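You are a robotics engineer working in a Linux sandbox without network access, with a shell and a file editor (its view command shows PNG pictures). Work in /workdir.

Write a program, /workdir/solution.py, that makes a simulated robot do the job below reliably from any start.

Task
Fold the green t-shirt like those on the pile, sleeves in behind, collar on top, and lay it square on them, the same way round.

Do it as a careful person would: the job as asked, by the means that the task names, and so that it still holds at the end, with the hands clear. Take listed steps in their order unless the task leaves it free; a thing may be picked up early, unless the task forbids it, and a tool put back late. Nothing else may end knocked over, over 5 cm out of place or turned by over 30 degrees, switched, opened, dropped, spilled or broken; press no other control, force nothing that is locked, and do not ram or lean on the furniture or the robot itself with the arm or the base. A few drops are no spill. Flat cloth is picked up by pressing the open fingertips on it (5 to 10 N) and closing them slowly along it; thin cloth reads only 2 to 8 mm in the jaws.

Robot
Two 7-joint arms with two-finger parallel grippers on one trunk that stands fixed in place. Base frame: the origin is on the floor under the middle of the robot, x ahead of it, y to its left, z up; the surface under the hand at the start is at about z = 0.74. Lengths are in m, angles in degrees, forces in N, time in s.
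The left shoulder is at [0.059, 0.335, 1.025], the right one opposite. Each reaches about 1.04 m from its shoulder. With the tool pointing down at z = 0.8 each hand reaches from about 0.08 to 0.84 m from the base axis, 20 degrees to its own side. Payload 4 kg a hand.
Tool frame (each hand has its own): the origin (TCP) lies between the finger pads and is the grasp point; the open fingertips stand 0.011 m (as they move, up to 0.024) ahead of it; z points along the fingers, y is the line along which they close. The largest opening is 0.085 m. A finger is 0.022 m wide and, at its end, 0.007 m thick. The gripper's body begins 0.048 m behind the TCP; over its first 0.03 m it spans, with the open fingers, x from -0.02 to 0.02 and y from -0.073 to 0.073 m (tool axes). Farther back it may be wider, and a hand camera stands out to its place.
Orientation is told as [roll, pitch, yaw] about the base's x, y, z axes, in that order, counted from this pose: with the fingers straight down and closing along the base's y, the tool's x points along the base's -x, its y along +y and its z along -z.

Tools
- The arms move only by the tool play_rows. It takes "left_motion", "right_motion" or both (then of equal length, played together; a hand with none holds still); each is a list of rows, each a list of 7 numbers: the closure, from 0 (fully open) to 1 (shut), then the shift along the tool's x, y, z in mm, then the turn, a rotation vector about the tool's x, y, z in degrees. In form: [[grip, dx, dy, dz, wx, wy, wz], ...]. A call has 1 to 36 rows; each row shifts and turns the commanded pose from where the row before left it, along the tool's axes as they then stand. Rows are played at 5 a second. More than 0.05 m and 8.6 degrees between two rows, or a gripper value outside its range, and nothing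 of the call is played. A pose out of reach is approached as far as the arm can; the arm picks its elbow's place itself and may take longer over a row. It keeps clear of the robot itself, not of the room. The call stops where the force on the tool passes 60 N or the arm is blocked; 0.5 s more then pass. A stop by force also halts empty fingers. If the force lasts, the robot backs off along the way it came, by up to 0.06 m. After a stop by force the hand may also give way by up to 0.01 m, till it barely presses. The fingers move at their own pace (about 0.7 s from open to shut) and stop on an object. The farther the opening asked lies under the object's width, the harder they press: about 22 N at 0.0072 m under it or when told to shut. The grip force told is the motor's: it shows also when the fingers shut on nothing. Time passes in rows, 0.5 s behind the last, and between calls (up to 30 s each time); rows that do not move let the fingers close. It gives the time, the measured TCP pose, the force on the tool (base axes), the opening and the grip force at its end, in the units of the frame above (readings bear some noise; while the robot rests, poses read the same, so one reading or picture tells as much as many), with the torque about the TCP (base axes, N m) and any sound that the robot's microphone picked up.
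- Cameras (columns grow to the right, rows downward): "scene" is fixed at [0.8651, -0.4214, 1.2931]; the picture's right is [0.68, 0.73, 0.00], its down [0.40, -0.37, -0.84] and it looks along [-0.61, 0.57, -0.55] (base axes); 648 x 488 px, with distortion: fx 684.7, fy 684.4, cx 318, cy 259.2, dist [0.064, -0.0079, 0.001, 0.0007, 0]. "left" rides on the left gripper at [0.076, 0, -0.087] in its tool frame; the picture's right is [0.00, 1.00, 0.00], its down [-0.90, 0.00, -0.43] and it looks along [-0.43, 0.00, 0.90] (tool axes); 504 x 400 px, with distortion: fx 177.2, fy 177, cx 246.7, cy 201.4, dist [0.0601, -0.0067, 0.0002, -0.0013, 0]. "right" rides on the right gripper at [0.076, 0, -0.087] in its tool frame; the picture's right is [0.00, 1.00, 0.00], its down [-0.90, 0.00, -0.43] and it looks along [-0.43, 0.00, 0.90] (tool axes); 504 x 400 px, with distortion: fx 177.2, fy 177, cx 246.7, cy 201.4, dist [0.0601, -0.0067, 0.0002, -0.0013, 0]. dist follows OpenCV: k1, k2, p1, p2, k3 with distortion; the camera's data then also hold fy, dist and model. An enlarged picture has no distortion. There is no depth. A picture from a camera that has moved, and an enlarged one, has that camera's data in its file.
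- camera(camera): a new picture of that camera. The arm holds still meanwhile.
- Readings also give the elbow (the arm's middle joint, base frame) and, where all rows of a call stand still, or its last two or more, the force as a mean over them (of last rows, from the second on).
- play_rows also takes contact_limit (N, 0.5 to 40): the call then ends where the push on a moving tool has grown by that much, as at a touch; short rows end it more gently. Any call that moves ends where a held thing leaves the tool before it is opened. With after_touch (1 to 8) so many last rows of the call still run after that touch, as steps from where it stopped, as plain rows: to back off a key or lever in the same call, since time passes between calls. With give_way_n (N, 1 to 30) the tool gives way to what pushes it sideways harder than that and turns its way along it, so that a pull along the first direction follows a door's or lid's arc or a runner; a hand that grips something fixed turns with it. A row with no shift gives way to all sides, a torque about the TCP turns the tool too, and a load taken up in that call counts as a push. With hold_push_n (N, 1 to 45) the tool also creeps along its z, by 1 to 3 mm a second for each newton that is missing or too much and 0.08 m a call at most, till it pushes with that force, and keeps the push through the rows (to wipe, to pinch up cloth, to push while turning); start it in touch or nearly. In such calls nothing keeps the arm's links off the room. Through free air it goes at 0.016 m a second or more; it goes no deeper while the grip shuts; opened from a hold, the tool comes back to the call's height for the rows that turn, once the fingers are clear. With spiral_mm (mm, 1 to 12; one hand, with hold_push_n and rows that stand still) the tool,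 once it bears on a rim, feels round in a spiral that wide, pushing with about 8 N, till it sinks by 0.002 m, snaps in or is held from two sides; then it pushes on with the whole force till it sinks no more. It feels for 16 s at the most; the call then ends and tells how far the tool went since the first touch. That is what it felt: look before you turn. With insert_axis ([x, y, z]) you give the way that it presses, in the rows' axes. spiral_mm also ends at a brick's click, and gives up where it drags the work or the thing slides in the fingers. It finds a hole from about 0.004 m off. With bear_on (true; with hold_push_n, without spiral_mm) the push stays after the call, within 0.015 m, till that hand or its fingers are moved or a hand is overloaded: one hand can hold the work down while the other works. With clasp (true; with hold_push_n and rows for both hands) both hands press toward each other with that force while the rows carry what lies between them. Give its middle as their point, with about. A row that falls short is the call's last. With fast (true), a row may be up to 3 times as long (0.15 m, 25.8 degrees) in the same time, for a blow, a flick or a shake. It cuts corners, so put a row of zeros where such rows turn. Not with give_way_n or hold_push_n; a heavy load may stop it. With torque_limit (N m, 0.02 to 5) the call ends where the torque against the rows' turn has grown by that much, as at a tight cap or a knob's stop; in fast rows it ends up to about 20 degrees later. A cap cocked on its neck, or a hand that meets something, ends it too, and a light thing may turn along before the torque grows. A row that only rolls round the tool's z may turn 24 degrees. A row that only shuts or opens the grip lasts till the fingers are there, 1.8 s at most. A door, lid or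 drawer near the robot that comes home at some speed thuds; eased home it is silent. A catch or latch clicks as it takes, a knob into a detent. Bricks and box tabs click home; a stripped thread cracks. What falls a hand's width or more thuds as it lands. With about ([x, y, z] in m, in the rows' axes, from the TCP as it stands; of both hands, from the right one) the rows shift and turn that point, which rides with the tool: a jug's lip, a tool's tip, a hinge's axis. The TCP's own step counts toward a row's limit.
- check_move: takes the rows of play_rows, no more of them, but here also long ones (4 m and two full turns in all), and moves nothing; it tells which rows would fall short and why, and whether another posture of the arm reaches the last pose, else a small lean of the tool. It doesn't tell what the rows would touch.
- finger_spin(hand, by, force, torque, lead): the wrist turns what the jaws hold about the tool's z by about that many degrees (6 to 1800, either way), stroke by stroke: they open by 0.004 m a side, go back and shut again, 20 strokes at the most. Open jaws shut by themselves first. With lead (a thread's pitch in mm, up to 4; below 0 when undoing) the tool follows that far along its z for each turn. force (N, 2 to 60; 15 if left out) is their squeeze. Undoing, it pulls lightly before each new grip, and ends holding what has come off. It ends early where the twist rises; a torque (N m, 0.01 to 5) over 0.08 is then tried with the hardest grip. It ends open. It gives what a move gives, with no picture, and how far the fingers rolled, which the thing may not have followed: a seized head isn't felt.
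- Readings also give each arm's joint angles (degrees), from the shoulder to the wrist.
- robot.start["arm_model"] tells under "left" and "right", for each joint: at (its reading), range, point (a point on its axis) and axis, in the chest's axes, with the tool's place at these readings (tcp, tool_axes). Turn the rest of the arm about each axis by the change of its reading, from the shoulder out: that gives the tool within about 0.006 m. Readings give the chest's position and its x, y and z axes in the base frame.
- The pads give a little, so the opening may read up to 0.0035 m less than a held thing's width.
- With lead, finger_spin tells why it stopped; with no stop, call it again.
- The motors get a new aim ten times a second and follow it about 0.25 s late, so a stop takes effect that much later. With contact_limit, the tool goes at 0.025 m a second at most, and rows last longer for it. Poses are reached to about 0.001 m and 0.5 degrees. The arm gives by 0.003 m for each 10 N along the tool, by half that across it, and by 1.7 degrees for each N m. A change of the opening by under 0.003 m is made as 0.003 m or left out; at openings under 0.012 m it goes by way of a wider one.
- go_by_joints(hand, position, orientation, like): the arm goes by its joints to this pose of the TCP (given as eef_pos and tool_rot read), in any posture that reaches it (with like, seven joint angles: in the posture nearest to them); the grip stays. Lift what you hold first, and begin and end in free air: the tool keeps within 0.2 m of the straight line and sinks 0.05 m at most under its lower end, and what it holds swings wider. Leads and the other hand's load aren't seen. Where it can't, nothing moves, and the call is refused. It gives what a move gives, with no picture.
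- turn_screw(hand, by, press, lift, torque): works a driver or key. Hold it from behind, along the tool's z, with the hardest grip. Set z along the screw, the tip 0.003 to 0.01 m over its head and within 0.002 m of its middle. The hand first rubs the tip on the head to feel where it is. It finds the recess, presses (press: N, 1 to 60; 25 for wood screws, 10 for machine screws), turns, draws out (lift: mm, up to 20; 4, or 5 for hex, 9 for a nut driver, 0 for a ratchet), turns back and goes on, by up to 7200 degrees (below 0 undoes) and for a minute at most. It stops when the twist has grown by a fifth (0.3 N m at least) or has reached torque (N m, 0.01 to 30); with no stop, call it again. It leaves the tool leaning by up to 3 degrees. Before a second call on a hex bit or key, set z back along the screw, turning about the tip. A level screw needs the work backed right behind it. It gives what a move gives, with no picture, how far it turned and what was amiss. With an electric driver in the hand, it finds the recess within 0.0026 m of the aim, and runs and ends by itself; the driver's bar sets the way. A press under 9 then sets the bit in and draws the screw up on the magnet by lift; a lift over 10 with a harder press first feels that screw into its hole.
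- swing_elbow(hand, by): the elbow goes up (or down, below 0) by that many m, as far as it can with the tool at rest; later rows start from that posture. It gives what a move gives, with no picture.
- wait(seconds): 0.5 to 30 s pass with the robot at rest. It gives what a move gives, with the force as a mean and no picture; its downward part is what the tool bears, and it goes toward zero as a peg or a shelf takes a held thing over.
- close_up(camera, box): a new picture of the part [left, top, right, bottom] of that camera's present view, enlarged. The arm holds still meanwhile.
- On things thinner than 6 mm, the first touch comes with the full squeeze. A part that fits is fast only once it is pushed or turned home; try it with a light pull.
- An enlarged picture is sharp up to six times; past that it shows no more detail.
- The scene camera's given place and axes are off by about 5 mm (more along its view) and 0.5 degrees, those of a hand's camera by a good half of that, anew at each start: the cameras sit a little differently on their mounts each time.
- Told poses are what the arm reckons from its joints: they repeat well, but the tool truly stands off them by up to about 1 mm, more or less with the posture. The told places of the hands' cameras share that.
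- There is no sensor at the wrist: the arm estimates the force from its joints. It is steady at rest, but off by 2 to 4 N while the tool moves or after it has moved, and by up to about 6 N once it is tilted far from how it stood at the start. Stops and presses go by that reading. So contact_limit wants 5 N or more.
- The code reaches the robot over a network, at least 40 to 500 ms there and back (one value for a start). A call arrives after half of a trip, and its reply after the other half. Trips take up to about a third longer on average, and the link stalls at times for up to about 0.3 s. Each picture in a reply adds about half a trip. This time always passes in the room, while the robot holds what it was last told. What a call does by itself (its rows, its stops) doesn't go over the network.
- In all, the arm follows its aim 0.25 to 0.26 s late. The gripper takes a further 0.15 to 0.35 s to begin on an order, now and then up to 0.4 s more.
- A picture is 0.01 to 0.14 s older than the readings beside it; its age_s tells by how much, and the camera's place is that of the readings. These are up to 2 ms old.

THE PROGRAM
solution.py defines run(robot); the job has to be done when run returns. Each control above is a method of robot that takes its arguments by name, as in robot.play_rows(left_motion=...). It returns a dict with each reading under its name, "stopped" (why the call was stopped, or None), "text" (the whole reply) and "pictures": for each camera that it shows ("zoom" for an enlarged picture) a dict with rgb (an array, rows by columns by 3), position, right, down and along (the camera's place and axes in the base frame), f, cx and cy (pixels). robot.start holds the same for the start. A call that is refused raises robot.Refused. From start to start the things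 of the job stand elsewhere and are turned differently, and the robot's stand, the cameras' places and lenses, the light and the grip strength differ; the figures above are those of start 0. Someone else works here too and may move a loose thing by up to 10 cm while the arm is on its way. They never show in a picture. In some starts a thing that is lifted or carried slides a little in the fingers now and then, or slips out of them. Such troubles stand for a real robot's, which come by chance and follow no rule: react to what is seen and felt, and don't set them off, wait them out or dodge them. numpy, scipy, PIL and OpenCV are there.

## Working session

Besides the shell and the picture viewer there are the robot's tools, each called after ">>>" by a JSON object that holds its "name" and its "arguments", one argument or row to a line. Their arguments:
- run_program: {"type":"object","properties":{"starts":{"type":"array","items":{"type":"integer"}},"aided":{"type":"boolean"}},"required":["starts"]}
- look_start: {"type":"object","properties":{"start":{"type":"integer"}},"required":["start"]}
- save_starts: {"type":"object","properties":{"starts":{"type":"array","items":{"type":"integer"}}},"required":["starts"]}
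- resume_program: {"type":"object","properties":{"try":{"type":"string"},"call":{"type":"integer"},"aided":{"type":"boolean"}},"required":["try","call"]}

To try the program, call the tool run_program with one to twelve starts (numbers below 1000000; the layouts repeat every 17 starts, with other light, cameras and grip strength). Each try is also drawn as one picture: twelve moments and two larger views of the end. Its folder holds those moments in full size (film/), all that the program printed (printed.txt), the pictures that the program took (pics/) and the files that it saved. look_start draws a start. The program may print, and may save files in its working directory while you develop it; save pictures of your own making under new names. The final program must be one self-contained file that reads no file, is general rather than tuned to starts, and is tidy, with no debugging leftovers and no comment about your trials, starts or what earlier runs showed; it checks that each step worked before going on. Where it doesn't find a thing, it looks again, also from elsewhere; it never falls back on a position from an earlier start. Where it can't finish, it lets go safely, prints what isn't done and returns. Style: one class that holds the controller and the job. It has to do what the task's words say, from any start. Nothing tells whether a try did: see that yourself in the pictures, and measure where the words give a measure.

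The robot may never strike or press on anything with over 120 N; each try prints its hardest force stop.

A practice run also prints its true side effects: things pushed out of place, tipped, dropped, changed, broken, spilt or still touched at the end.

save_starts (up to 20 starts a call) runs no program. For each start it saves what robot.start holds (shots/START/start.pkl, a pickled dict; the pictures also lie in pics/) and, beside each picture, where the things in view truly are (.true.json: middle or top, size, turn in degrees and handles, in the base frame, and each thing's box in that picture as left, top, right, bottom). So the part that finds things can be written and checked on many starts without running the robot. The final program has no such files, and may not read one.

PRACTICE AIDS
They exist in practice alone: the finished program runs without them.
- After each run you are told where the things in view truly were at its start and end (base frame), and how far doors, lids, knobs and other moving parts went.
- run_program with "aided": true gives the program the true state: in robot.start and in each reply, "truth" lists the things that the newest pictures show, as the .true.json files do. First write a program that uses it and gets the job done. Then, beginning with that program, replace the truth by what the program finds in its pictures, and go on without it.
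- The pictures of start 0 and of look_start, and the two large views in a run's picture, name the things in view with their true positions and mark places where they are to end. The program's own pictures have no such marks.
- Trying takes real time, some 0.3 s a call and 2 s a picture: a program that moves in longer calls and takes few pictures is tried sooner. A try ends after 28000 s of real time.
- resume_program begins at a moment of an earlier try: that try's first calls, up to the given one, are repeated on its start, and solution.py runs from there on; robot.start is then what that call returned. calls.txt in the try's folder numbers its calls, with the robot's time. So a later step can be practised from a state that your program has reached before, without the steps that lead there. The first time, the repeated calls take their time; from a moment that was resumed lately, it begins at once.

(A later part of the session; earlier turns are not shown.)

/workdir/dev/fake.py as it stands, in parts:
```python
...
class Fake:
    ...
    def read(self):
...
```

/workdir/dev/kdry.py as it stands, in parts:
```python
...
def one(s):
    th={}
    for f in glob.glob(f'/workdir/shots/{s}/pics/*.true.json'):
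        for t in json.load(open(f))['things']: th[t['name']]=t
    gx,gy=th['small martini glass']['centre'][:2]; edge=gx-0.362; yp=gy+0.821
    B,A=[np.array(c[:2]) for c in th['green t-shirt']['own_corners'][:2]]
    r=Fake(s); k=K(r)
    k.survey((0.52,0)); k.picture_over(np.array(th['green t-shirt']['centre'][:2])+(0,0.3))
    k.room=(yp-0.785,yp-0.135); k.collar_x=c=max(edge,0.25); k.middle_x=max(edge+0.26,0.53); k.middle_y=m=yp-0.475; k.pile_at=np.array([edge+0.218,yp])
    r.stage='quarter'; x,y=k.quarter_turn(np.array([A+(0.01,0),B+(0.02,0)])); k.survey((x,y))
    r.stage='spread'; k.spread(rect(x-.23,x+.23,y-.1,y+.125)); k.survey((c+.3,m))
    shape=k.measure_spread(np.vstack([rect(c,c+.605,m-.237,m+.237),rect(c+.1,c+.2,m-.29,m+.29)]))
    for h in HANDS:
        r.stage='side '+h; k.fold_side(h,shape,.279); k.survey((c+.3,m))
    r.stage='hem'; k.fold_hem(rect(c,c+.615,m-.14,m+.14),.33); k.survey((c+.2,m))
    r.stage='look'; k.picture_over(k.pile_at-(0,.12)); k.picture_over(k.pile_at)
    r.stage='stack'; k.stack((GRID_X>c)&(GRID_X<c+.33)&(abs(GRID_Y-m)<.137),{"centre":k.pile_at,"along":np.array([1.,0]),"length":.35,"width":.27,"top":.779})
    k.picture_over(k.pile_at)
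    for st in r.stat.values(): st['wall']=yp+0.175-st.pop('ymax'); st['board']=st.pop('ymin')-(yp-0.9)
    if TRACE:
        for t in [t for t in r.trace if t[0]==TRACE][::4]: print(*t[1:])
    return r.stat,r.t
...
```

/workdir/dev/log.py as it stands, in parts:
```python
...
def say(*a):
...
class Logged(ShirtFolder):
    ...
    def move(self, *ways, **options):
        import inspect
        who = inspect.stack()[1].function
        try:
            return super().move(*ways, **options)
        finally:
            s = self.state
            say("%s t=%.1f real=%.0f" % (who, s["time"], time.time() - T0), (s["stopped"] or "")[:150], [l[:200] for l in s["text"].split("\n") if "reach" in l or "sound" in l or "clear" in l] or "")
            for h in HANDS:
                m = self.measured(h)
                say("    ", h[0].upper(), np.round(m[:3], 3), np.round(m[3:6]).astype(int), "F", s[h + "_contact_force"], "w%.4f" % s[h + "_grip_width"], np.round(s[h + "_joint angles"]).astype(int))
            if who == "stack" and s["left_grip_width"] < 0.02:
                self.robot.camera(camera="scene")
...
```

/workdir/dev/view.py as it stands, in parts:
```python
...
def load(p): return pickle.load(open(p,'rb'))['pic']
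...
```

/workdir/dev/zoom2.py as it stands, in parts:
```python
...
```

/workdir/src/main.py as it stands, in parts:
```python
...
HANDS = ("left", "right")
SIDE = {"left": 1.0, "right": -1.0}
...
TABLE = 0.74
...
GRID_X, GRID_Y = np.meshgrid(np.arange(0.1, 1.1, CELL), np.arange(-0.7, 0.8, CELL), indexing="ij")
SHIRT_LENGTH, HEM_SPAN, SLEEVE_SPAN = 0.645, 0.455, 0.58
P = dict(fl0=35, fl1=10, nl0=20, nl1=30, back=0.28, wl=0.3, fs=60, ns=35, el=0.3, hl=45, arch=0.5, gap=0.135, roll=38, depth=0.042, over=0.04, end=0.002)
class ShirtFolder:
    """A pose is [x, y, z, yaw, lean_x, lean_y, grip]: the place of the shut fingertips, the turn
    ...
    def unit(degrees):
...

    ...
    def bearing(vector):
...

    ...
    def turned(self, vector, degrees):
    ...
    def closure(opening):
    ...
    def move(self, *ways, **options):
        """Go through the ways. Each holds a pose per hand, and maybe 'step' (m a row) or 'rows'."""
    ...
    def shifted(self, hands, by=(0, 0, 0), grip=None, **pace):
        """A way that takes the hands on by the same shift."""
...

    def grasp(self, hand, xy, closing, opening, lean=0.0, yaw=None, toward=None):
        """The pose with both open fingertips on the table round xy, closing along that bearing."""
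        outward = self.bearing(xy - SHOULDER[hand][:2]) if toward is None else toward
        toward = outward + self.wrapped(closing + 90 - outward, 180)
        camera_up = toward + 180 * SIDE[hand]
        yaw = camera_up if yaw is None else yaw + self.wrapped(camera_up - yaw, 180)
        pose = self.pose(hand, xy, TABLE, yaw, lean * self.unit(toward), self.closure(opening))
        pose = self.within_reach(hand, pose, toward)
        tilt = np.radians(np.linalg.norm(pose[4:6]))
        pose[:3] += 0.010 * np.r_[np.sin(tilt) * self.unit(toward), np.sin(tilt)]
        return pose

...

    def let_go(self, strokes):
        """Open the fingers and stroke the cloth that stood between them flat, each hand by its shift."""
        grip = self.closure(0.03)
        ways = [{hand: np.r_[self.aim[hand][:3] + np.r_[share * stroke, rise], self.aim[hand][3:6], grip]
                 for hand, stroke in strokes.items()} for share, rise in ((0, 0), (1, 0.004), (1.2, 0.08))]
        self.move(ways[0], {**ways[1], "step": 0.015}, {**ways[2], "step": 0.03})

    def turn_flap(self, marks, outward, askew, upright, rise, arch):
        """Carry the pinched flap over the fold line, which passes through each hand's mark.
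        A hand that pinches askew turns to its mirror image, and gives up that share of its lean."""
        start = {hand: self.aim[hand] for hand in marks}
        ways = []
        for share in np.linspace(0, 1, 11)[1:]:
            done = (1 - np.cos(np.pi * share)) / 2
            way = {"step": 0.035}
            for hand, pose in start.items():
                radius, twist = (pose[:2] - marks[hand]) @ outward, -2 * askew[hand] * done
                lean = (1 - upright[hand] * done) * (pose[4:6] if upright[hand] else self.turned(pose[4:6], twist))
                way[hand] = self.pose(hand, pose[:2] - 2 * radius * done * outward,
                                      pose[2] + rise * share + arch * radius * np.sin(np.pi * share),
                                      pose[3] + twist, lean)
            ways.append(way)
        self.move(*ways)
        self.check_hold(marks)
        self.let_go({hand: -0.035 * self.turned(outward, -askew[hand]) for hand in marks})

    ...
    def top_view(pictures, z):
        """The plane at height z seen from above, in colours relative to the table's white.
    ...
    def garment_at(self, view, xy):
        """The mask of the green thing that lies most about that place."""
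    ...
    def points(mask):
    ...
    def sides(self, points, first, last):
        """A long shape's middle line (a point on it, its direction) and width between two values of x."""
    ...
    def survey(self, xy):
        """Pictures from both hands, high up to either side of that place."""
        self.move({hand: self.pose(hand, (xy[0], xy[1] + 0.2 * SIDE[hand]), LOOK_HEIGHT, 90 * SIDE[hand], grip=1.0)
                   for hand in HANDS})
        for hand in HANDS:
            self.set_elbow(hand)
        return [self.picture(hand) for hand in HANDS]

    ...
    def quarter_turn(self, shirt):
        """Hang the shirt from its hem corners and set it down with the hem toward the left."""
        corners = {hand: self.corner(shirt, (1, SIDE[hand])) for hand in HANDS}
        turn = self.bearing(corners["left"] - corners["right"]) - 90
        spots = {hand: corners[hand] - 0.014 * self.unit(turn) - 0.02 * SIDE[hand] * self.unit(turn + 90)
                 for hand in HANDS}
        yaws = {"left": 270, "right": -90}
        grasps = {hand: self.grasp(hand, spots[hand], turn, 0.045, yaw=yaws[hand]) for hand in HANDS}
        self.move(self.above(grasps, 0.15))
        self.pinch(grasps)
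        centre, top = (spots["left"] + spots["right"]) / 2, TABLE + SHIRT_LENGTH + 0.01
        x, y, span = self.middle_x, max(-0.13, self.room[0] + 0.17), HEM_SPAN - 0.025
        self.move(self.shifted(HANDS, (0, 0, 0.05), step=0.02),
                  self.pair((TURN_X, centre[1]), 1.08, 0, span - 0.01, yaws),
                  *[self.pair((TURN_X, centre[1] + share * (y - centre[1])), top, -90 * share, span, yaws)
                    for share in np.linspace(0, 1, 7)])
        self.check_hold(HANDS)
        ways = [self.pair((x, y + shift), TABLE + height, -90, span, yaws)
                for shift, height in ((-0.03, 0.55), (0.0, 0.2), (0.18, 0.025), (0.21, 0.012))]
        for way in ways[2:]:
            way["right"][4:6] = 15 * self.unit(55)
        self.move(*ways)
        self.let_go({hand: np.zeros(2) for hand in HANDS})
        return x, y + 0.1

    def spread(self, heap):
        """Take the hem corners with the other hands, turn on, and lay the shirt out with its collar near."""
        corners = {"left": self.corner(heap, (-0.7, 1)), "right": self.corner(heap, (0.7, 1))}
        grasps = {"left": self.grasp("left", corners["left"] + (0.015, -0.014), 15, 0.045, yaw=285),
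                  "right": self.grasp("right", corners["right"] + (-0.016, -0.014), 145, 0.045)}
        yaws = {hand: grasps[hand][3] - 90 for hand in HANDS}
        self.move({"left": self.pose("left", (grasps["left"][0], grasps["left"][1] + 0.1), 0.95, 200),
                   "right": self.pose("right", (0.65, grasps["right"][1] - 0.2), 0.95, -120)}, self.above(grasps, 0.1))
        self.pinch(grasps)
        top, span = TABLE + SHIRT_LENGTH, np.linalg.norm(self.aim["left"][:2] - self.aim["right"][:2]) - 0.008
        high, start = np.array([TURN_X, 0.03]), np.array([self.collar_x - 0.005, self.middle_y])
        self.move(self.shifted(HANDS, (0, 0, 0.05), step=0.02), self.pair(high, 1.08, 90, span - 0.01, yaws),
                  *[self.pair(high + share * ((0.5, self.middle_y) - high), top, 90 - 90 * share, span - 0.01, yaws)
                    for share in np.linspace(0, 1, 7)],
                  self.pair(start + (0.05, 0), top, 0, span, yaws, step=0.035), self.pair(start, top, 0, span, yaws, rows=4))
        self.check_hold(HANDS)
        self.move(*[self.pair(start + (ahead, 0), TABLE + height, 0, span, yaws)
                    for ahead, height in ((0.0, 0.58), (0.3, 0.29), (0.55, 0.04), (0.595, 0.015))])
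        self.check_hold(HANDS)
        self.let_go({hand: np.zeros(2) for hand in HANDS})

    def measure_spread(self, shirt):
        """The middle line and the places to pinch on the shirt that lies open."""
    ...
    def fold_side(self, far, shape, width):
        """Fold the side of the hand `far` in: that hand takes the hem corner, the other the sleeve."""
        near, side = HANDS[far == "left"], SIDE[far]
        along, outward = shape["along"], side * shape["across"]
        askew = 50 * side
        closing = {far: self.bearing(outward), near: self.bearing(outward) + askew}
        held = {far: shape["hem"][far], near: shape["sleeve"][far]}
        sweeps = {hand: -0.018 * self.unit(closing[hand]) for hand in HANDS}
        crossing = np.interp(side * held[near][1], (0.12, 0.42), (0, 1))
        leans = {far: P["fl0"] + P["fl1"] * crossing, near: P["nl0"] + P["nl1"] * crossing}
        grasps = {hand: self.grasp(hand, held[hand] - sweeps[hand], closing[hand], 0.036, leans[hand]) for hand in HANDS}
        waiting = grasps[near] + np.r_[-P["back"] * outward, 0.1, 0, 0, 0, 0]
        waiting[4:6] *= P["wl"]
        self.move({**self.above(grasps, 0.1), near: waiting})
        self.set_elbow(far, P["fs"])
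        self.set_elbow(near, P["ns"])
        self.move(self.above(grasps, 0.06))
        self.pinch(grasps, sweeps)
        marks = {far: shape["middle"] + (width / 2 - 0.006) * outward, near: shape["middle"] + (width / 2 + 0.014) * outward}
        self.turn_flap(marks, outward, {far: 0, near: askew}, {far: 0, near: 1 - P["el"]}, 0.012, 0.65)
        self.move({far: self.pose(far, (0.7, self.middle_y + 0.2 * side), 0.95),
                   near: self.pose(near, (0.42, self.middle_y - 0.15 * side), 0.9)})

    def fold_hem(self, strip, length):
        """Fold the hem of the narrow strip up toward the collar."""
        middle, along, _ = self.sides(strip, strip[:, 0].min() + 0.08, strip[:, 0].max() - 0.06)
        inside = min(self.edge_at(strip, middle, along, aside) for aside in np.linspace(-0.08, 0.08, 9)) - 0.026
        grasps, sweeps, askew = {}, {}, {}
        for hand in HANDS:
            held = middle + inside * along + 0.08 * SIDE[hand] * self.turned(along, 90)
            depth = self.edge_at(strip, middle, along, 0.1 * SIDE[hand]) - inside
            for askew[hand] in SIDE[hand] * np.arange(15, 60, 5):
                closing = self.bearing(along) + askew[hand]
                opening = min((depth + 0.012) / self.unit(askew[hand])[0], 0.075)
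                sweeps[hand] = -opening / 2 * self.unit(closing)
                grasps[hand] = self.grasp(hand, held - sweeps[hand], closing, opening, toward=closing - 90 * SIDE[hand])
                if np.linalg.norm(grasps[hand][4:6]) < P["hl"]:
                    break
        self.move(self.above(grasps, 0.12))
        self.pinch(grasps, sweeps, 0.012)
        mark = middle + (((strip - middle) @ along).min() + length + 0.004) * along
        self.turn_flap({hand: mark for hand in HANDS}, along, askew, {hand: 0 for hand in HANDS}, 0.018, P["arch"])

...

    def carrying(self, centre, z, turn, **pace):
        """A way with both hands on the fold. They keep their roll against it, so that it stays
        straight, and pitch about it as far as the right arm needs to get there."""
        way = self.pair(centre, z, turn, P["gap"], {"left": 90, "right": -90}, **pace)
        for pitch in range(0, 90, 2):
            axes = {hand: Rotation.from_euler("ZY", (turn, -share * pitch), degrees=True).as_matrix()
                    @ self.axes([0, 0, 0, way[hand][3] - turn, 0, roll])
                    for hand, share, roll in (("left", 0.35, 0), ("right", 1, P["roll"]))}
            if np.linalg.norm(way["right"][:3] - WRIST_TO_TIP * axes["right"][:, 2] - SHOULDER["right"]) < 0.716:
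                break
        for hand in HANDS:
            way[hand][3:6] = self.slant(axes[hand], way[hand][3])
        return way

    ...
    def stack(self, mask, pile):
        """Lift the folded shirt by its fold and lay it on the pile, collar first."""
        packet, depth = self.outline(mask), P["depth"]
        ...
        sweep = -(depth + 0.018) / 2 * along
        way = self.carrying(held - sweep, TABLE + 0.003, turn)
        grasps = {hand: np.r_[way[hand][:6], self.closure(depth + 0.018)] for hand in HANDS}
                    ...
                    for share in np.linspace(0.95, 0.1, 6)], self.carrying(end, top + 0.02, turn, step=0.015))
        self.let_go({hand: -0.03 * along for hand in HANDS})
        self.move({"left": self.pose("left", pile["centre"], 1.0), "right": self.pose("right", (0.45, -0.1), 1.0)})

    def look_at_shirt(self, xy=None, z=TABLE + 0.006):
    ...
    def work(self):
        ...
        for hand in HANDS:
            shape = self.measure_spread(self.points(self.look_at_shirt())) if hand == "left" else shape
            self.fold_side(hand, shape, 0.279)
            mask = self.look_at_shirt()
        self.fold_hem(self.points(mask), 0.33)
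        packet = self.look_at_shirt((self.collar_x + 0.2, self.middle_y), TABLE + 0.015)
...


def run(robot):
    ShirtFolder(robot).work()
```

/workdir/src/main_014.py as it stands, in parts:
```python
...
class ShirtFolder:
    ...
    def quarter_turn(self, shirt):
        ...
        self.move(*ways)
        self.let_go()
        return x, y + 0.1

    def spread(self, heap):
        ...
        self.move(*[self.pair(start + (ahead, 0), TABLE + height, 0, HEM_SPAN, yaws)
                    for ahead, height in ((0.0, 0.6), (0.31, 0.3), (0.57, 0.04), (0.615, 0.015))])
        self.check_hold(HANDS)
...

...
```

View /workdir/pics/o.png

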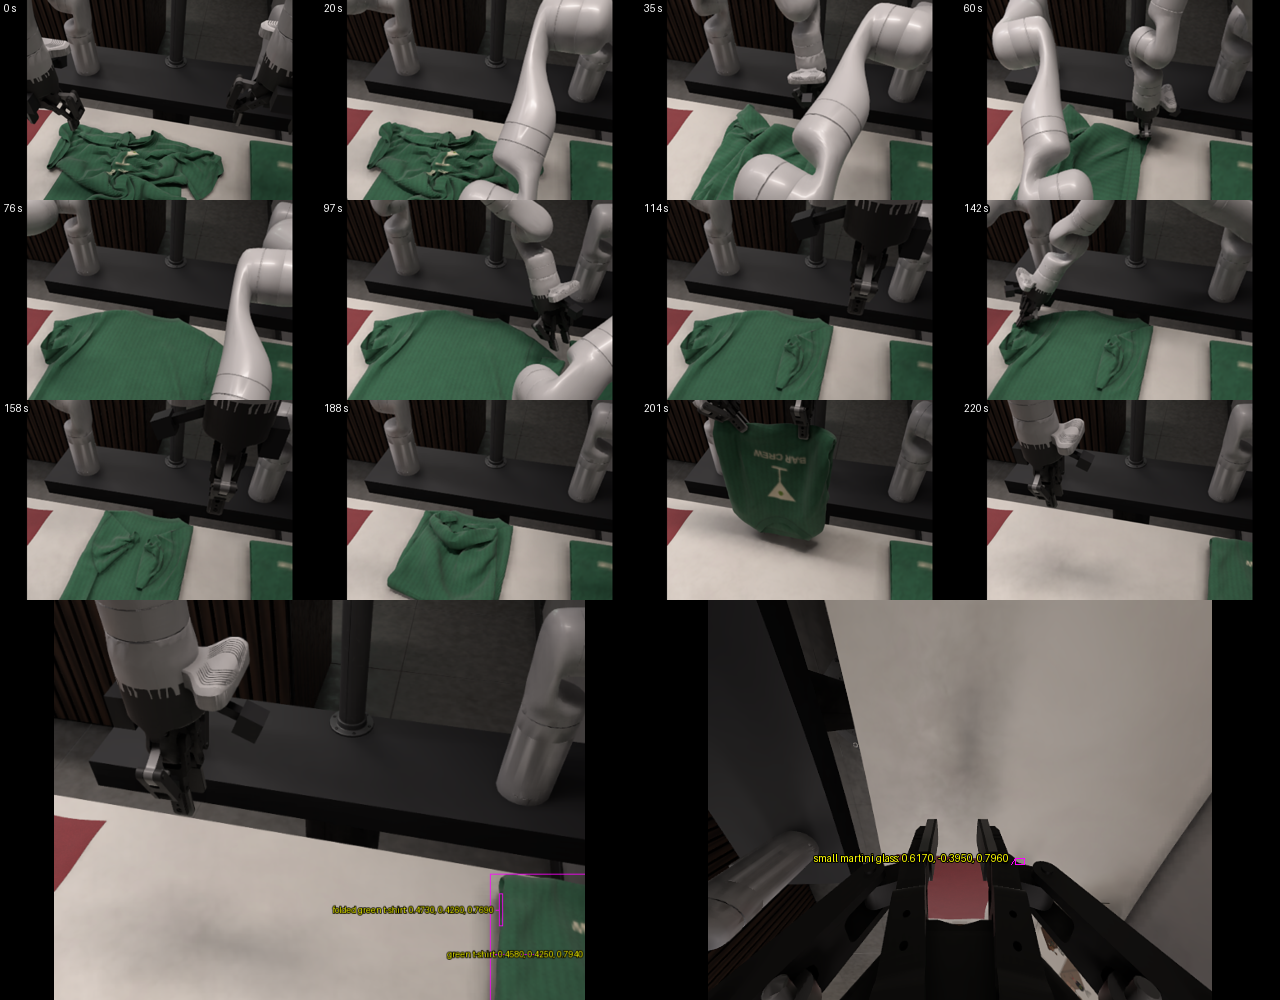

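```bash
cd /workdir; python3 - <<'E'
import glob,re,numpy as np,pickle
for r in sorted(glob.glob('runs/01[458]*')):
    L=open(r+'/log.txt').read().split('\n'); P=[]
    for i,l in enumerate(L):
        if l.startswith('pinch') and float(re.search(r'w([\d.]+)',L[i+1]).group(1))<0.02:
            P.append([np.array(L[i+k].split('[')[1].split(']')[0].split(),float) for k in (1,2)])
    own=lambda v:np.array([t for t in (lambda tr:tr['things'] if isinstance(tr,dict) else tr)(pickle.load(open(f'{r}/v{v}_left.pkl','rb'))['truth']) if t['name']=='green t-shirt'][0]['own_corners'])
    o=own(3); print(r[5:],'span1 %.3f span2 %.3f'%tuple(np.linalg.norm((p[0]-p[1])[:2]) for p in P[:2]),'true hem %.3f'%np.linalg.norm(o[0]-o[1]),'L-corner',np.round(P[1][0][:2]-o[np.argmin(o[:2,0])][:2],3),'R-corner',np.round(P[1][1][:2]-o[np.argmax(o[:2,0])][:2],3), np.round(o[:2,2],3), end=' ')
    try: o=own(4); print('spread hem %.3f'%np.linalg.norm(o[0]-o[1]))
    except Exception: print()
E
python3 dev/zoom2.py 4 380 018_start3:v3:0.28:0.82:-0.08:0.16 018_start2:v3:0.26:0.8:-0.08:0.16 014_start2:v3:0.26:0.8:-0.08:0.16 018_start16:v3:0.26:0.8:-0.08:0.16
```

```text
014_start12 span1 0.364 span2 0.447 true hem 0.461 L-corner [0.005 0.011] R-corner [-0.009  0.007] [0.742 0.749] spread hem 0.459
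014_start16 span1 0.363 span2 0.456 true hem 0.479 L-corner [0.014 0.002] R-corner [-0.009  0.009] [0.742 0.746] spread hem 0.469
014_start2 span1 0.369 span2 0.448 true hem 0.467 L-corner [ 0.011 -0.014] R-corner [-0.008  0.015] [0.742 0.744] spread hem 0.471
014_start7 span1 0.360 span2 0.450 true hem 0.482 L-corner [0.019 0.005] R-corner [-0.013  0.026] [0.742 0.748] spread hem 0.452
015_start12 span1 0.366 span2 0.427 true hem 0.468 L-corner [0.027 0.015] R-corner [-0.014  0.017] [0.744 0.752] spread hem 0.455
015_start16 span1 0.362 span2 0.440 true hem 0.483 L-corner [0.029 0.025] R-corner [-0.014  0.017] [0.743 0.755] 
015_start2 span1 0.369 span2 0.430 true hem 0.470 L-corner [0.026 0.012] R-corner [-0.014  0.016] [0.744 0.756] spread hem 0.469
015_start7 span1 0.361 span2 0.428 true hem 0.476 L-corner [0.032 0.014] R-corner [-0.016  0.017] [0.742 0.752] 
018_start12 span1 0.364 span2 0.451 true hem 0.470 L-corner [ 0.012 -0.004] R-corner [-0.008  0.012] [0.742 0.75 ] spread hem 0.455
018_start16 span1 0.363 span2 0.449 true hem 0.474 L-corner [0.015 0.026] R-corner [-0.01   0.019] [0.742 0.754] spread hem 0.449
018_start2 span1 0.368 span2 0.447 true hem 0.467 L-corner [0.01  0.002] R-corner [-0.01   0.008] [0.744 0.747] spread hem 0.452
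018_start3 span1 0.370 span2 0.433 true hem 0.479 L-corner [0.03  0.019] R-corner [-0.016  0.013] [0.742 0.748] spread hem 0.453
018_start5 span1 0.360 span2 0.450 true hem 0.474 L-corner [0.014 0.023] R-corner [-0.01   0.016] [0.747 0.754] spread hem 0.445
018_start7 span1 0.360 span2 0.446 true hem 0.477 L-corner [ 0.016 -0.006] R-corner [-0.016  0.027] [0.741 0.749] spread hem 0.465
```

View /workdir/pics/o.png

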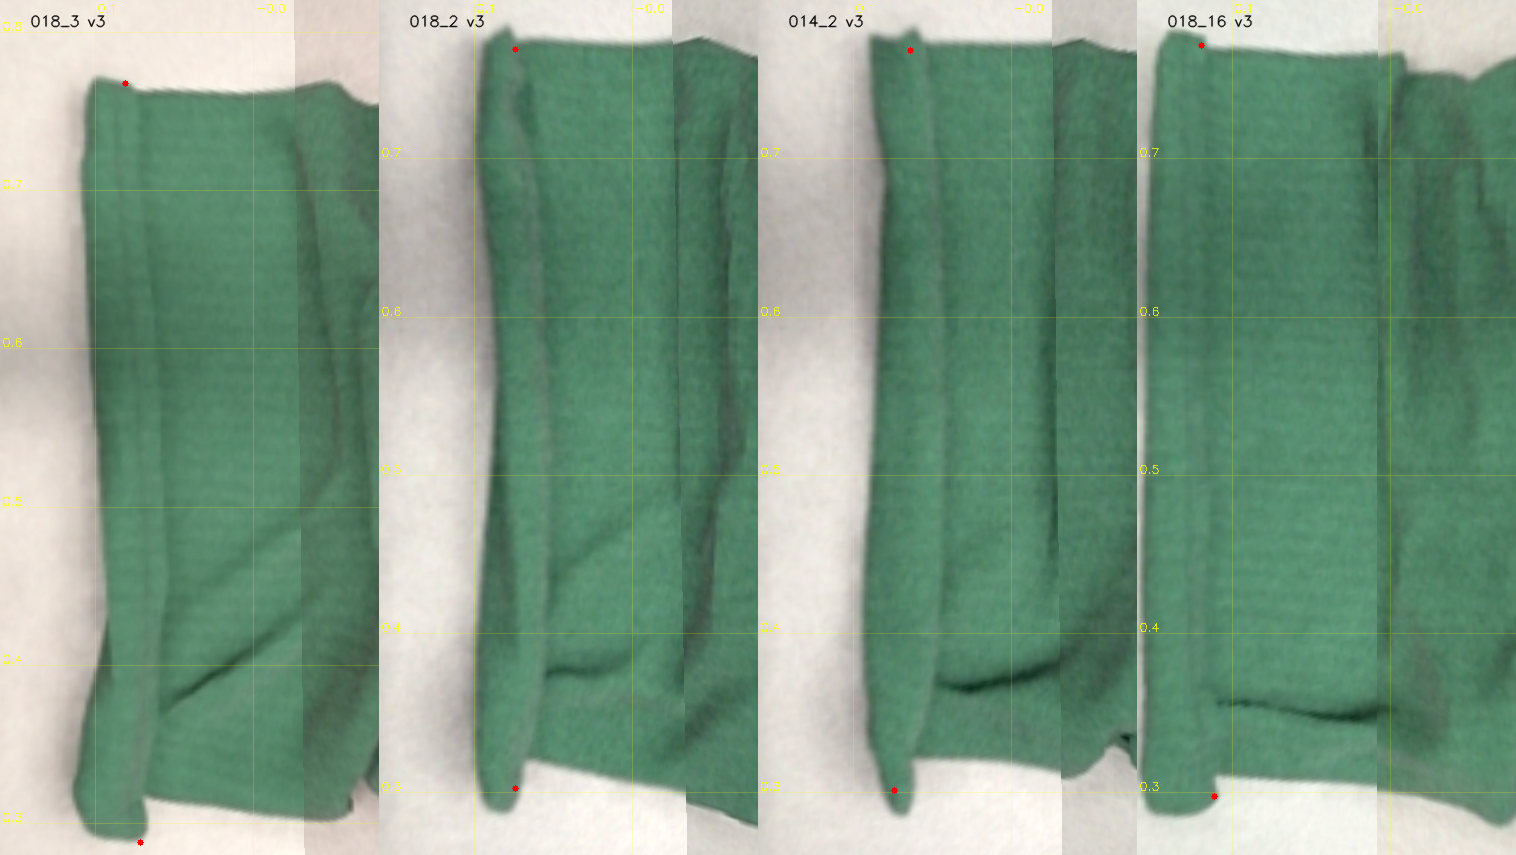

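```bash
cd /workdir; for r in runs/018*; do echo $r; grep -E "== (outline|measure_pile)" $r/log.txt | tail -3 | cut -c1-130; done; grep -B4 -A4 -i "left the\|slip\|leaves" runs/015_start7/log.txt | cut -c1-220 | head -20; cat dev/fake.py | head -70; nproc
```

```text
runs/018_start12
  == measure_pile {'centre': [0.526, 0.529], 'along': [1.0, 0.014], 'length': 0.354, 'width': 0.276, 'top': 0.777}
  == outline {'centre': [0.466, 0.065], 'along': [1.0, -0.009], 'length': 0.328, 'width': 0.266}
  == outline {'centre': [0.54, 0.531], 'along': [1.0, 0.015], 'length': 0.375, 'width': 0.284}
runs/018_start16
  == measure_pile {'centre': [0.416, 0.532], 'along': [1.0, 0.01], 'length': 0.354, 'width': 0.274, 'top': 0.78}
  == outline {'centre': [0.4, 0.071], 'along': [1.0, 0.012], 'length': 0.326, 'width': 0.314}
  == outline {'centre': [0.427, 0.532], 'along': [1.0, 0.024], 'length': 0.362, 'width': 0.314}
runs/018_start2
  == measure_pile {'centre': [0.406, 0.333], 'along': [0.999, 0.032], 'length': 0.352, 'width': 0.276, 'top': 0.777}
  == outline {'centre': [0.407, -0.149], 'along': [1.0, 0.016], 'length': 0.319, 'width': 0.296}
  == outline {'centre': [0.423, 0.342], 'along': [0.999, 0.046], 'length': 0.367, 'width': 0.294}
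runs/018_start3
  == measure_pile {'centre': [0.473, 0.43], 'along': [1.0, 0.019], 'length': 0.354, 'width': 0.276, 'top': 0.77}
  == outline {'centre': [0.41, -0.036], 'along': [1.0, -0.022], 'length': 0.323, 'width': 0.298}
  == outline {'centre': [0.477, 0.424], 'along': [1.0, -0.001], 'length': 0.354, 'width': 0.292}
runs/018_start5
  == measure_pile {'centre': [0.426, 0.377], 'along': [1.0, 0.02], 'length': 0.352, 'width': 0.274, 'top': 0.784}
  == outline {'centre': [0.406, -0.083], 'along': [1.0, 0.013], 'length': 0.337, 'width': 0.282}
  == outline {'centre': [0.441, 0.375], 'along': [0.999, 0.039], 'length': 0.372, 'width': 0.283}
runs/018_start7
  == measure_pile {'centre': [0.525, 0.326], 'along': [1.0, 0.018], 'length': 0.351, 'width': 0.274, 'top': 0.776}
  == outline {'centre': [0.47, -0.139], 'along': [0.999, 0.038], 'length': 0.312, 'width': 0.306}
  == outline {'centre': [0.53, 0.312], 'along': [0.999, -0.051], 'length': 0.342, 'width': 0.296}
     R [0.785 0.079 0.75 ] [-125   14   19] F [0.8, 0.3, 1.5] w0.0452 [23 76 -8 28 -6 56 34]
pinch t=61.7 real=321  
     L [0.359 0.09  0.744] [285   0   0] F [2.5, -1.2, 6.9] w0.0071 [  46   37   11  119  -16   25 -127]
     R [0.787 0.083 0.748] [-125   14   19] F [-2.3, 0.8, 7.2] w0.0051 [24 77 -7 26 -6 57 33]
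spread t=66.3 real=364 stopped in row 20 (left hand): the held thing left the tool; the commanded pose is now the measured one 
     L [0.386 0.037 1.397] [280  26 -24] F [-0.6, -3.7, 0.9] w0.0000 [  56    3   18   42   -3  100 -140]
     R [0.826 0.004 1.394] [-130   63   28] F [2.0, 0.1, -0.1] w0.0031 [23 36 -2 27  1 48 26]
"""Kinematic stand-in: least-norm IK, reports joint margins and clearances."""
import numpy as np, pickle
from scipy.spatial.transform import Rotation as Rot
S0=pickle.load(open('/workdir/shots/0/start.pkl','rb'))
DOWN=np.diag([-1.,1,-1]); HANDS=('left','right')
def rv(a,t):
    K=np.array([[0,-a[2],a[1]],[a[2],0,-a[0]],[-a[1],a[0],0]]); return np.eye(3)+np.sin(t)*K+(1-np.cos(t))*K@K
M={h:dict(axis=[np.array(a)/np.linalg.norm(a) for a in S0['arm_model'][h]['axis']],point=np.array(S0['arm_model'][h]['point']),at=np.array(S0['arm_model'][h]['at']),tcp=np.array(S0['arm_model'][h]['tcp']),ax=np.array(S0['arm_model'][h]['tool_axes']).T,rg=np.array(S0['arm_model'][h]['range'])) for h in HANDS}
def fk(h,q):
    m=M[h]; R=np.eye(3); t=np.array(S0['chest position'],float); P=[];A=[]
    for i in range(7):
        a=m['axis'][i]; p=m['point'][i]; P.append(R@p+t); A.append(R@a)
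        Q=rv(a,np.radians(q[i]-m['at'][i])); t=t+R@(p-Q@p); R=R@Q
    return R@m['tcp']+t,R@m['ax'],np.array(P),np.array(A)
def ik(h,q,p,R,n=12):
    q=q.copy(); rg=M[h]['rg']
    for _ in range(n):
        a,B,P,A=fk(h,q); e=np.r_[p-a,0.3*Rot.from_matrix(R@B.T).as_rotvec()]
        if np.linalg.norm(e)<2e-4: break
        J=np.vstack([np.cross(A,a-P).T,0.3*A.T])
        free=np.ones(7)
        for _ in range(2):
            Jf=J*free; dq=np.degrees(Jf.T@np.linalg.solve(Jf@Jf.T+1e-4*np.eye(6),e))
            hit=((q+dq>rg[:,1])|(q+dq<rg[:,0]))&(free>0)
            if not hit.any(): break
            free[hit]=0
        q=np.clip(q+dq*min(1,12/np.abs(dq).max()),rg[:,0],rg[:,1])
    return q,np.linalg.norm(e)
s=np.linspace(0,1,12)[:,None]
class Fake:
    class Refused(Exception): pass
    def __init__(self,start):
        st=pickle.load(open(f'/workdir/shots/{start}/start.pkl','rb'))
        self.q={h:np.array(st[h+'_joint angles'],float) for h in HANDS}; self.g={h:0 for h in HANDS}; self.t=0
        self.stat={}; self.trace=[]; self.stage='start'; self.start=self.read()
    def read(self):
        d={'stopped':None,'text':'','time':self.t}
        for h in HANDS:
            p,R,P,_=fk(h,self.q[h]); d[h+'_eef_pos']=p; d[h+'_tool_rot']=Rot.from_matrix(R@DOWN).as_euler('xyz',degrees=True)
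            d[h+'_joint angles']=self.q[h].copy(); d[h+'_grip_width']=max(0.004,0.085*(1-self.g[h])); d[h+'_contact_force']=[0,0,0]; d[h+'_elbow']=P[3]
        return d
    def note(self,err):
        st=self.stat.setdefault(self.stage,dict(err=0,clear=9,cam=9,q4=0,q6lo=999,q6hi=0,q7=0,q3=0,ymax=-9,ymin=9,low=9))
        C={};K={}
        for h in HANDS:
            p,R,P,_=fk(h,self.q[h]); c=np.array([P[1],P[3],P[5],p-0.13*R[:,2]]); C[h]=np.vstack([c[i]+s*(c[i+1]-c[i]) for i in range(3)])
            K[h]=np.array([p,p-0.07*R[:,2],p-0.13*R[:,2],p+R@[0.076,0,-0.087]])
            q=self.q[h]; st['q4']=max(st['q4'],q[3]); st['q6lo']=min(st['q6lo'],q[5]); st['q6hi']=max(st['q6hi'],q[5]); st['q7']=max(st['q7'],abs(q[6])); st['q3']=max(st['q3'],abs(q[2]))
            st['low']=min(st['low'],K[h][3][2]-0.74)
        st['clear']=min(st['clear'],np.linalg.norm(C['left'][:,None]-C['right'][None],axis=-1).min())
        self.trace.append((self.stage,round(self.t,1),round(np.linalg.norm(C['left'][:,None]-C['right'][None],axis=-1).min(),3),*[(np.round(K[h][0],2).tolist(),np.round(self.q[h]).astype(int).tolist()) for h in HANDS]))
        st['cam']=min(st['cam'],np.linalg.norm(K['left'][:,None]-K['right'][None],axis=-1).min())
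        st['ymax']=max(st['ymax'],C['left'][:,1].max(),K['left'][:,1].max()); st['ymin']=min(st['ymin'],C['right'][:,1].min()); st['err']=max(st['err'],err)
    def play_rows(self,left_motion=None,right_motion=None,**o):
        mo={h:m for h,m in zip(HANDS,(left_motion,right_motion)) if m}
        cur={h:list(fk(h,self.q[h])[:2]) for h in mo}
        for i in range(len(list(mo.values())[0])):
            err=0
            for h,m in mo.items():
                r=m[i]; p,R=cur[h]; p=p+R@np.array(r[1:4])/1000; R=R@Rot.from_rotvec(r[4:],degrees=True).as_matrix(); cur[h]=[p,R]
                self.q[h],e=ik(h,self.q[h],p,R); self.g[h]=r[0]; err=max(err,e)
            self.note(err); self.t+=0.2
        self.t+=0.8
        return self.read()
    def go_by_joints(self,hand,position,orientation,like):
        R=Rot.from_euler('xyz',orientation,degrees=True).as_matrix()@DOWN
        q,e=ik(hand,np.array(like,float),np.array(position),R,60); q0=self.q[hand]
        for k in np.linspace(0,1,9)[1:]:
            self.q[hand]=q0+k*(q-q0); self.note(e)
        self.t+=2.5
2
```

```bash
cd /workdir; cat > dev/prof.py <<'E'
"""prof.py RUN tag: left/right edges (mm from the spread shirt's middle line) along the strip"""
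import sys; sys.path[:0]=['/workdir/src','/workdir/dev']
import glob,os,pickle,numpy as np
from main import *
k=ShirtFolder.__new__(ShirtFolder)
def mask(r,t,z=0.746):
    P=[pickle.load(open(f'{r}/{t}_{h}.pkl','rb'))['pic'] for h in HANDS]
    xy=(P[0]['position'][:2]+P[1]['position'][:2])/2
    v=k.top_view(P,z); v[GRID_Y>xy[1]+0.33]=0
    return k.points(k.garment_at(v,xy))
if __name__=='__main__':
  for r in sorted(glob.glob(f'/workdir/runs/{sys.argv[1]}*')):
    try: s=mask(r,'v4'); c=s[:,0].min(); m,a,w=k.sides(s,c+.32,c+.54); p=mask(r,sys.argv[2],0.752)
    except Exception as e: continue
    u=(p-m)@a; v=(p-m)@k.turned(a,90); u-=u.min(); xs=[x for x in (0.06,0.12,0.2,0.3,0.4,0.5,0.57) if x<u.max()-0.01]
    L=[1000*v[abs(u-x)<0.006].max() for x in xs]; R=[-1000*v[abs(u-x)<0.006].min() for x in xs]
    print(os.path.basename(r)[:3],os.path.basename(r)[9:].ljust(6),'w%.0f a%+.1f len%.0f'%(w*1000,k.bearing(a),u.max()*1000),'L',*np.round(L).astype(int),' R',*np.round(R).astype(int),' W',*np.round(np.add(L,R)).astype(int))
E
python3 dev/prof.py 014 v6; python3 dev/prof.py 015 v6; python3 dev/prof.py 018 v6; python3 dev/prof.py 014 v5
```

```text
014 16     w470 a-2.5 len626 L 136 139 136 133 131 132 131  R 137 138 138 136 138 139 134  W 273 277 274 268 269 271 265
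014 2      w469 a-3.6 len621 L 143 145 146 146 146 146 139  R 125 128 127 123 125 129 128  W 268 273 273 269 271 275 267
014 7      w468 a-1.1 len622 L 131 140 136 132 134 136 133  R 125 134 134 138 138 139 133  W 256 274 270 270 272 274 266
015 2      w464 a-0.8 len641 L 136 137 130 129 129 128 121  R 126 123 124 121 125 130 131  W 262 260 254 250 254 258 252
018 12     w459 a-4.3 len620 L 85 99 109 111 116 122 116  R 154 156 158 153 145 132 115  W 239 256 267 264 262 253 231
018 16     w467 a-3.0 len636 L 148 151 151 150 148 139 130  R 171 166 158 155 153 144 136  W 319 317 309 305 300 283 266
018 2      w466 a-0.6 len632 L 142 145 144 145 144 137 127  R 148 149 147 148 143 137 131  W 290 294 290 292 286 274 258
018 3      w460 a-2.2 len633 L 138 138 139 141 135 127 115  R 152 154 155 151 149 144 135  W 290 293 295 292 284 271 250
018 5      w457 a-0.1 len648 L 145 149 147 145 144 140 128  R 137 137 133 133 132 134 132  W 282 286 280 278 276 274 260
018 7      w460 a-2.4 len613 L 137 147 150 143 133 125 118  R 154 157 154 152 144 128 111  W 291 305 305 295 277 253 228
014 16     w470 a-2.5 len618 L 136 139 136 133 131 134 132  R 212 306 267 234 232 231 232  W 348 444 403 367 363 365 365
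014 2      w469 a-3.6 len620 L 141 144 145 146 146 146 140  R 214 306 276 231 233 233 233  W 355 451 421 377 379 379 373
014 7      w468 a-1.1 len626 L 129 140 138 132 134 136 135  R 203 290 268 228 232 233 231  W 332 430 406 360 366 368 366
```

```bash
cd /workdir; cp src/main.py src/main_018.py; python3 - <<'E'
s=open('src/main.py').read()
def rep(a,b):
    global s
    assert s.count(a)==1,(s.count(a),a)
    s=s.replace(a,b)
rep('''    def grasp(self, hand, xy, closing, opening, lean=0.0, yaw=None, toward=None):
        """The pose with both open fingertips on the table round xy, closing along that bearing."""''',
'''    def grasp(self, hand, xy, closing, opening, lean=0.0, yaw=None, toward=None, dip=0.0):
        """The pose with both open fingertips on the table round xy, closing along that bearing.
        The finger at that bearing stands lower than the other by the dip."""''')
rep('''        pose = self.pose(hand, xy, TABLE, yaw, lean * self.unit(toward), self.closure(opening))
''','''        lean = lean * self.unit(toward) - np.degrees(np.arcsin(dip / opening)) * self.unit(closing)
        pose = self.pose(hand, xy, TABLE, yaw, lean, self.closure(opening))
''')
rep('''    def let_go(self, strokes):
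        """Open the fingers and stroke the cloth that stood between them flat, each hand by its shift."""
        grip = self.closure(0.03)
        ways = [{hand: np.r_[self.aim[hand][:3] + np.r_[share * stroke, rise], self.aim[hand][3:6], grip]
                 for hand, stroke in strokes.items()} for share, rise in ((0, 0), (1, 0.004), (1.2, 0.08))]
        self.move(ways[0], {**ways[1], "step": 0.015}, {**ways[2], "step": 0.03})
''','''    def let_go(self, onward=(0, 0), rise=0.01):
        """Open the fingers and brush the cloth that stood between them over."""
        grip = self.closure(0.035)
        self.move(self.shifted(HANDS, grip=grip), self.shifted(HANDS, (*onward, rise), grip, step=0.015),
                  self.shifted(HANDS, (*onward, 0.08), grip, step=0.03))
''')
rep('''        self.let_go({hand: -0.035 * self.turned(outward, -askew[hand]) for hand in marks})''','''        self.let_go(-0.025 * outward)''')
s=s.replace("self.let_go({hand: np.zeros(2) for hand in HANDS})","self.let_go()")
rep("self.let_go({hand: -0.03 * along for hand in HANDS})","self.let_go(-0.035 * along, 0.004)")
rep("max(-0.13, self.room[0] + 0.17), HEM_SPAN - 0.025","max(-0.13, self.room[0] + 0.17), HEM_SPAN - 0.02")
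rep('''top, span = TABLE + SHIRT_LENGTH, np.linalg.norm(self.aim["left"][:2] - self.aim["right"][:2]) - 0.008''','''top, span = TABLE + SHIRT_LENGTH + 0.015, np.linalg.norm(self.aim["left"][:2] - self.aim["right"][:2]) + 0.005''')
rep("np.array([self.collar_x - 0.005, self.middle_y])","np.array([self.collar_x + 0.012, self.middle_y])")
rep("((0.0, 0.58), (0.3, 0.29), (0.55, 0.04), (0.595, 0.015))","((0.0, 0.6), (0.31, 0.3), (0.57, 0.04), (0.615, 0.015))")
rep('''(width / 2 - 0.006) * outward, near: shape["middle"] + (width / 2 + 0.014) * outward}''','''(width / 2 + 0.006) * outward, near: shape["middle"] + (width / 2 + 0.01) * outward}''')
rep('''held = middle + inside * along + 0.08 * SIDE[hand]''','''held = middle + inside * along + 0.083 * SIDE[hand]''')
rep('''closing, opening, toward=closing - 90 * SIDE[hand])''','''closing, opening, toward=closing - 90 * SIDE[hand],
                                          dip=P["dip"])''')
rep('hl=45,','hl=50, dip=0.01, pitch=8,')
rep('''    def carrying(self, centre, z, turn, **pace):''','''    def carrying(self, centre, z, turn, dip=0, **pace):''')
rep('''(turn, -share * pitch)''','''(turn, dip - share * pitch)''')
rep('''way = self.carrying(held - sweep, TABLE + 0.003, turn)''','''way = self.carrying(held - sweep, TABLE + 0.005, turn, P["pitch"])''')
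rep('''self.fold_side(hand, shape, 0.279)
            mask = self.look_at_shirt()
        self.fold_hem(self.points(mask), 0.33)''','''self.fold_side(hand, shape, 0.279)
        self.fold_hem(self.points(self.look_at_shirt()), 0.328)''')
rep('''        for hand in HANDS:
            shape = self.measure_spread(self.points(self.look_at_shirt())) if hand == "left" else shape
''','''        shape = self.measure_spread(self.points(self.look_at_shirt()))
        for hand in HANDS:
''')
open('src/main.py','w').write(s)
l=open('dev/log.py').read()
l=l.replace('''def run(robot):
    Logged(robot).work()
''','''def inspect_result(k):
    c = k.pile_at
    for i, dy in enumerate((-0.07, 0.05)):
        k.move({"left": k.pose("left", (c[0] - 0.045, c[1] + dy), 1.10, 180, grip=1.0)})
        u = 247 + dy * 177 / 0.4 * FLIP
        r = k.robot.close_up(camera="left", box=[int(u - 110), 20, int(u + 110), 230])
        pickle.dump({"pic": r["pictures"]["zoom"]}, open("stereo%d.pkl" % i, "wb"))
    k.move({"left": k.pose("left", (c[0], c[1] + 0.03), 1.14), "right": k.pose("right", (c[0], c[1] - 0.32), 0.95, -90, (0, 30), 1.0)},
           {"right": k.pose("right", (c[0], c[1] - 0.3), 0.8, -90, (0, 65), 1.0)})
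    r = k.robot.close_up(camera="right", box=[117, 10, 387, 170])
    pickle.dump({"pic": r["pictures"]["zoom"]}, open("side.pkl", "wb"))
FLIP = 1
def run(robot):
    k = Logged(robot)
    try:
        k.work()
    except Exception:
        say(traceback.format_exc()); print(traceback.format_exc()[-400:])
        k.robot.camera(camera="scene")
        return
    inspect_result(k)
''')
l=l.replace('''            if who == "stack" and''','''            if who in ("stack", "turn_flap") and''')
open('dev/log.py','w').write(l)
E
python3 - <<'E'
import pickle
p=pickle.load(open('/workdir/runs/018_start3/v9_left.pkl','rb'))['pic']; print({k:v for k,v in p.items() if k!='rgb'})
E
sed -i 's/k.fold_hem(rect(c,c+.615,m-.14,m+.14),.33)/k.fold_hem(rect(c+.015,c+.64,m-.14,m+.14),.33)/; s/rect(c,c+.605,m-.237,m+.237),rect(c+.1,c+.2,m-.29,m+.29)/rect(c+.02,c+.635,m-.237,m+.237),rect(c+.12,c+.22,m-.3,m+.3)/; s/(GRID_X>c)&(GRID_X<c+.33)/(GRID_X>c+.02)\&(GRID_X<c+.35)/' dev/kdry.py; python3 dev/kdry.py 7 12 2 16
```

```text
{'position': array([0.4973, 0.4349, 1.2568]), 'right': array([-0.0086, -1.    ,  0.0049]), 'down': array([-0.9014,  0.0099,  0.4328]), 'along': array([-4.329e-01, -7.000e-04, -9.014e-01]), 'f': 177.2, 'cx': 246.7, 'cy': 201.4, 'fy': 177.0, 'dist': array([ 0.0601, -0.0067,  0.0002, -0.0013,  0.    ]), 'model': 'radial', 'age_s': 0.102}
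start      err 0.000(16) clear 0.330(16) cam 0.243(7) q4 89(2) q6lo 74(2) q6hi 102(7) q7 156(12) q3 74(7) wall 0.166(7) low 0.371(2)
quarter    err 0.000(12) clear 0.198(12) cam 0.200(7) q4 121(2) q6lo 11(2) q6hi 104(7) q7 112(7) q3 57(7) wall 0.166(2) low 0.092(7)
spread     err 0.000(12) clear 0.185(7) cam 0.237(7) q4 128(16) q6lo 19(16) q6hi 108(2) q7 146(16) q3 49(12) wall 0.097(2) low 0.117(16)
side left  err 0.000(2) clear 0.203(7) cam 0.225(16) q4 123(2) q6lo 13(16) q6hi 117(16) q7 135(16) q3 98(16) wall 0.166(2) low 0.130(12)
side right err 0.000(12) clear 0.173(2) cam 0.228(16) q4 115(16) q6lo 6(2) q6hi 117(16) q7 140(2) q3 97(16) wall 0.166(2) low 0.129(7)
hem        err 0.000(12) clear 0.248(12) cam 0.151(2) q4 107(2) q6lo 23(7) q6hi 100(7) q7 133(7) q3 49(7) wall 0.144(7) low 0.146(7)
look       err 0.000(7) clear 0.413(16) cam 0.262(16) q4 83(2) q6lo 96(2) q6hi 100(7) q7 88(2) q3 25(7) wall 0.161(7) low 0.517(7)
stack      err 0.000(16) clear 0.185(16) cam 0.071(12) q4 138(2) q6lo -6(2) q6hi 100(7) q7 141(16) q3 93(12) wall 0.087(2) low 0.127(16)
time [185, 189, 184, 190]
```

```bash
cd /workdir; cat src/main.py dev/log.py > solution.py
```

```text
(no output)
```

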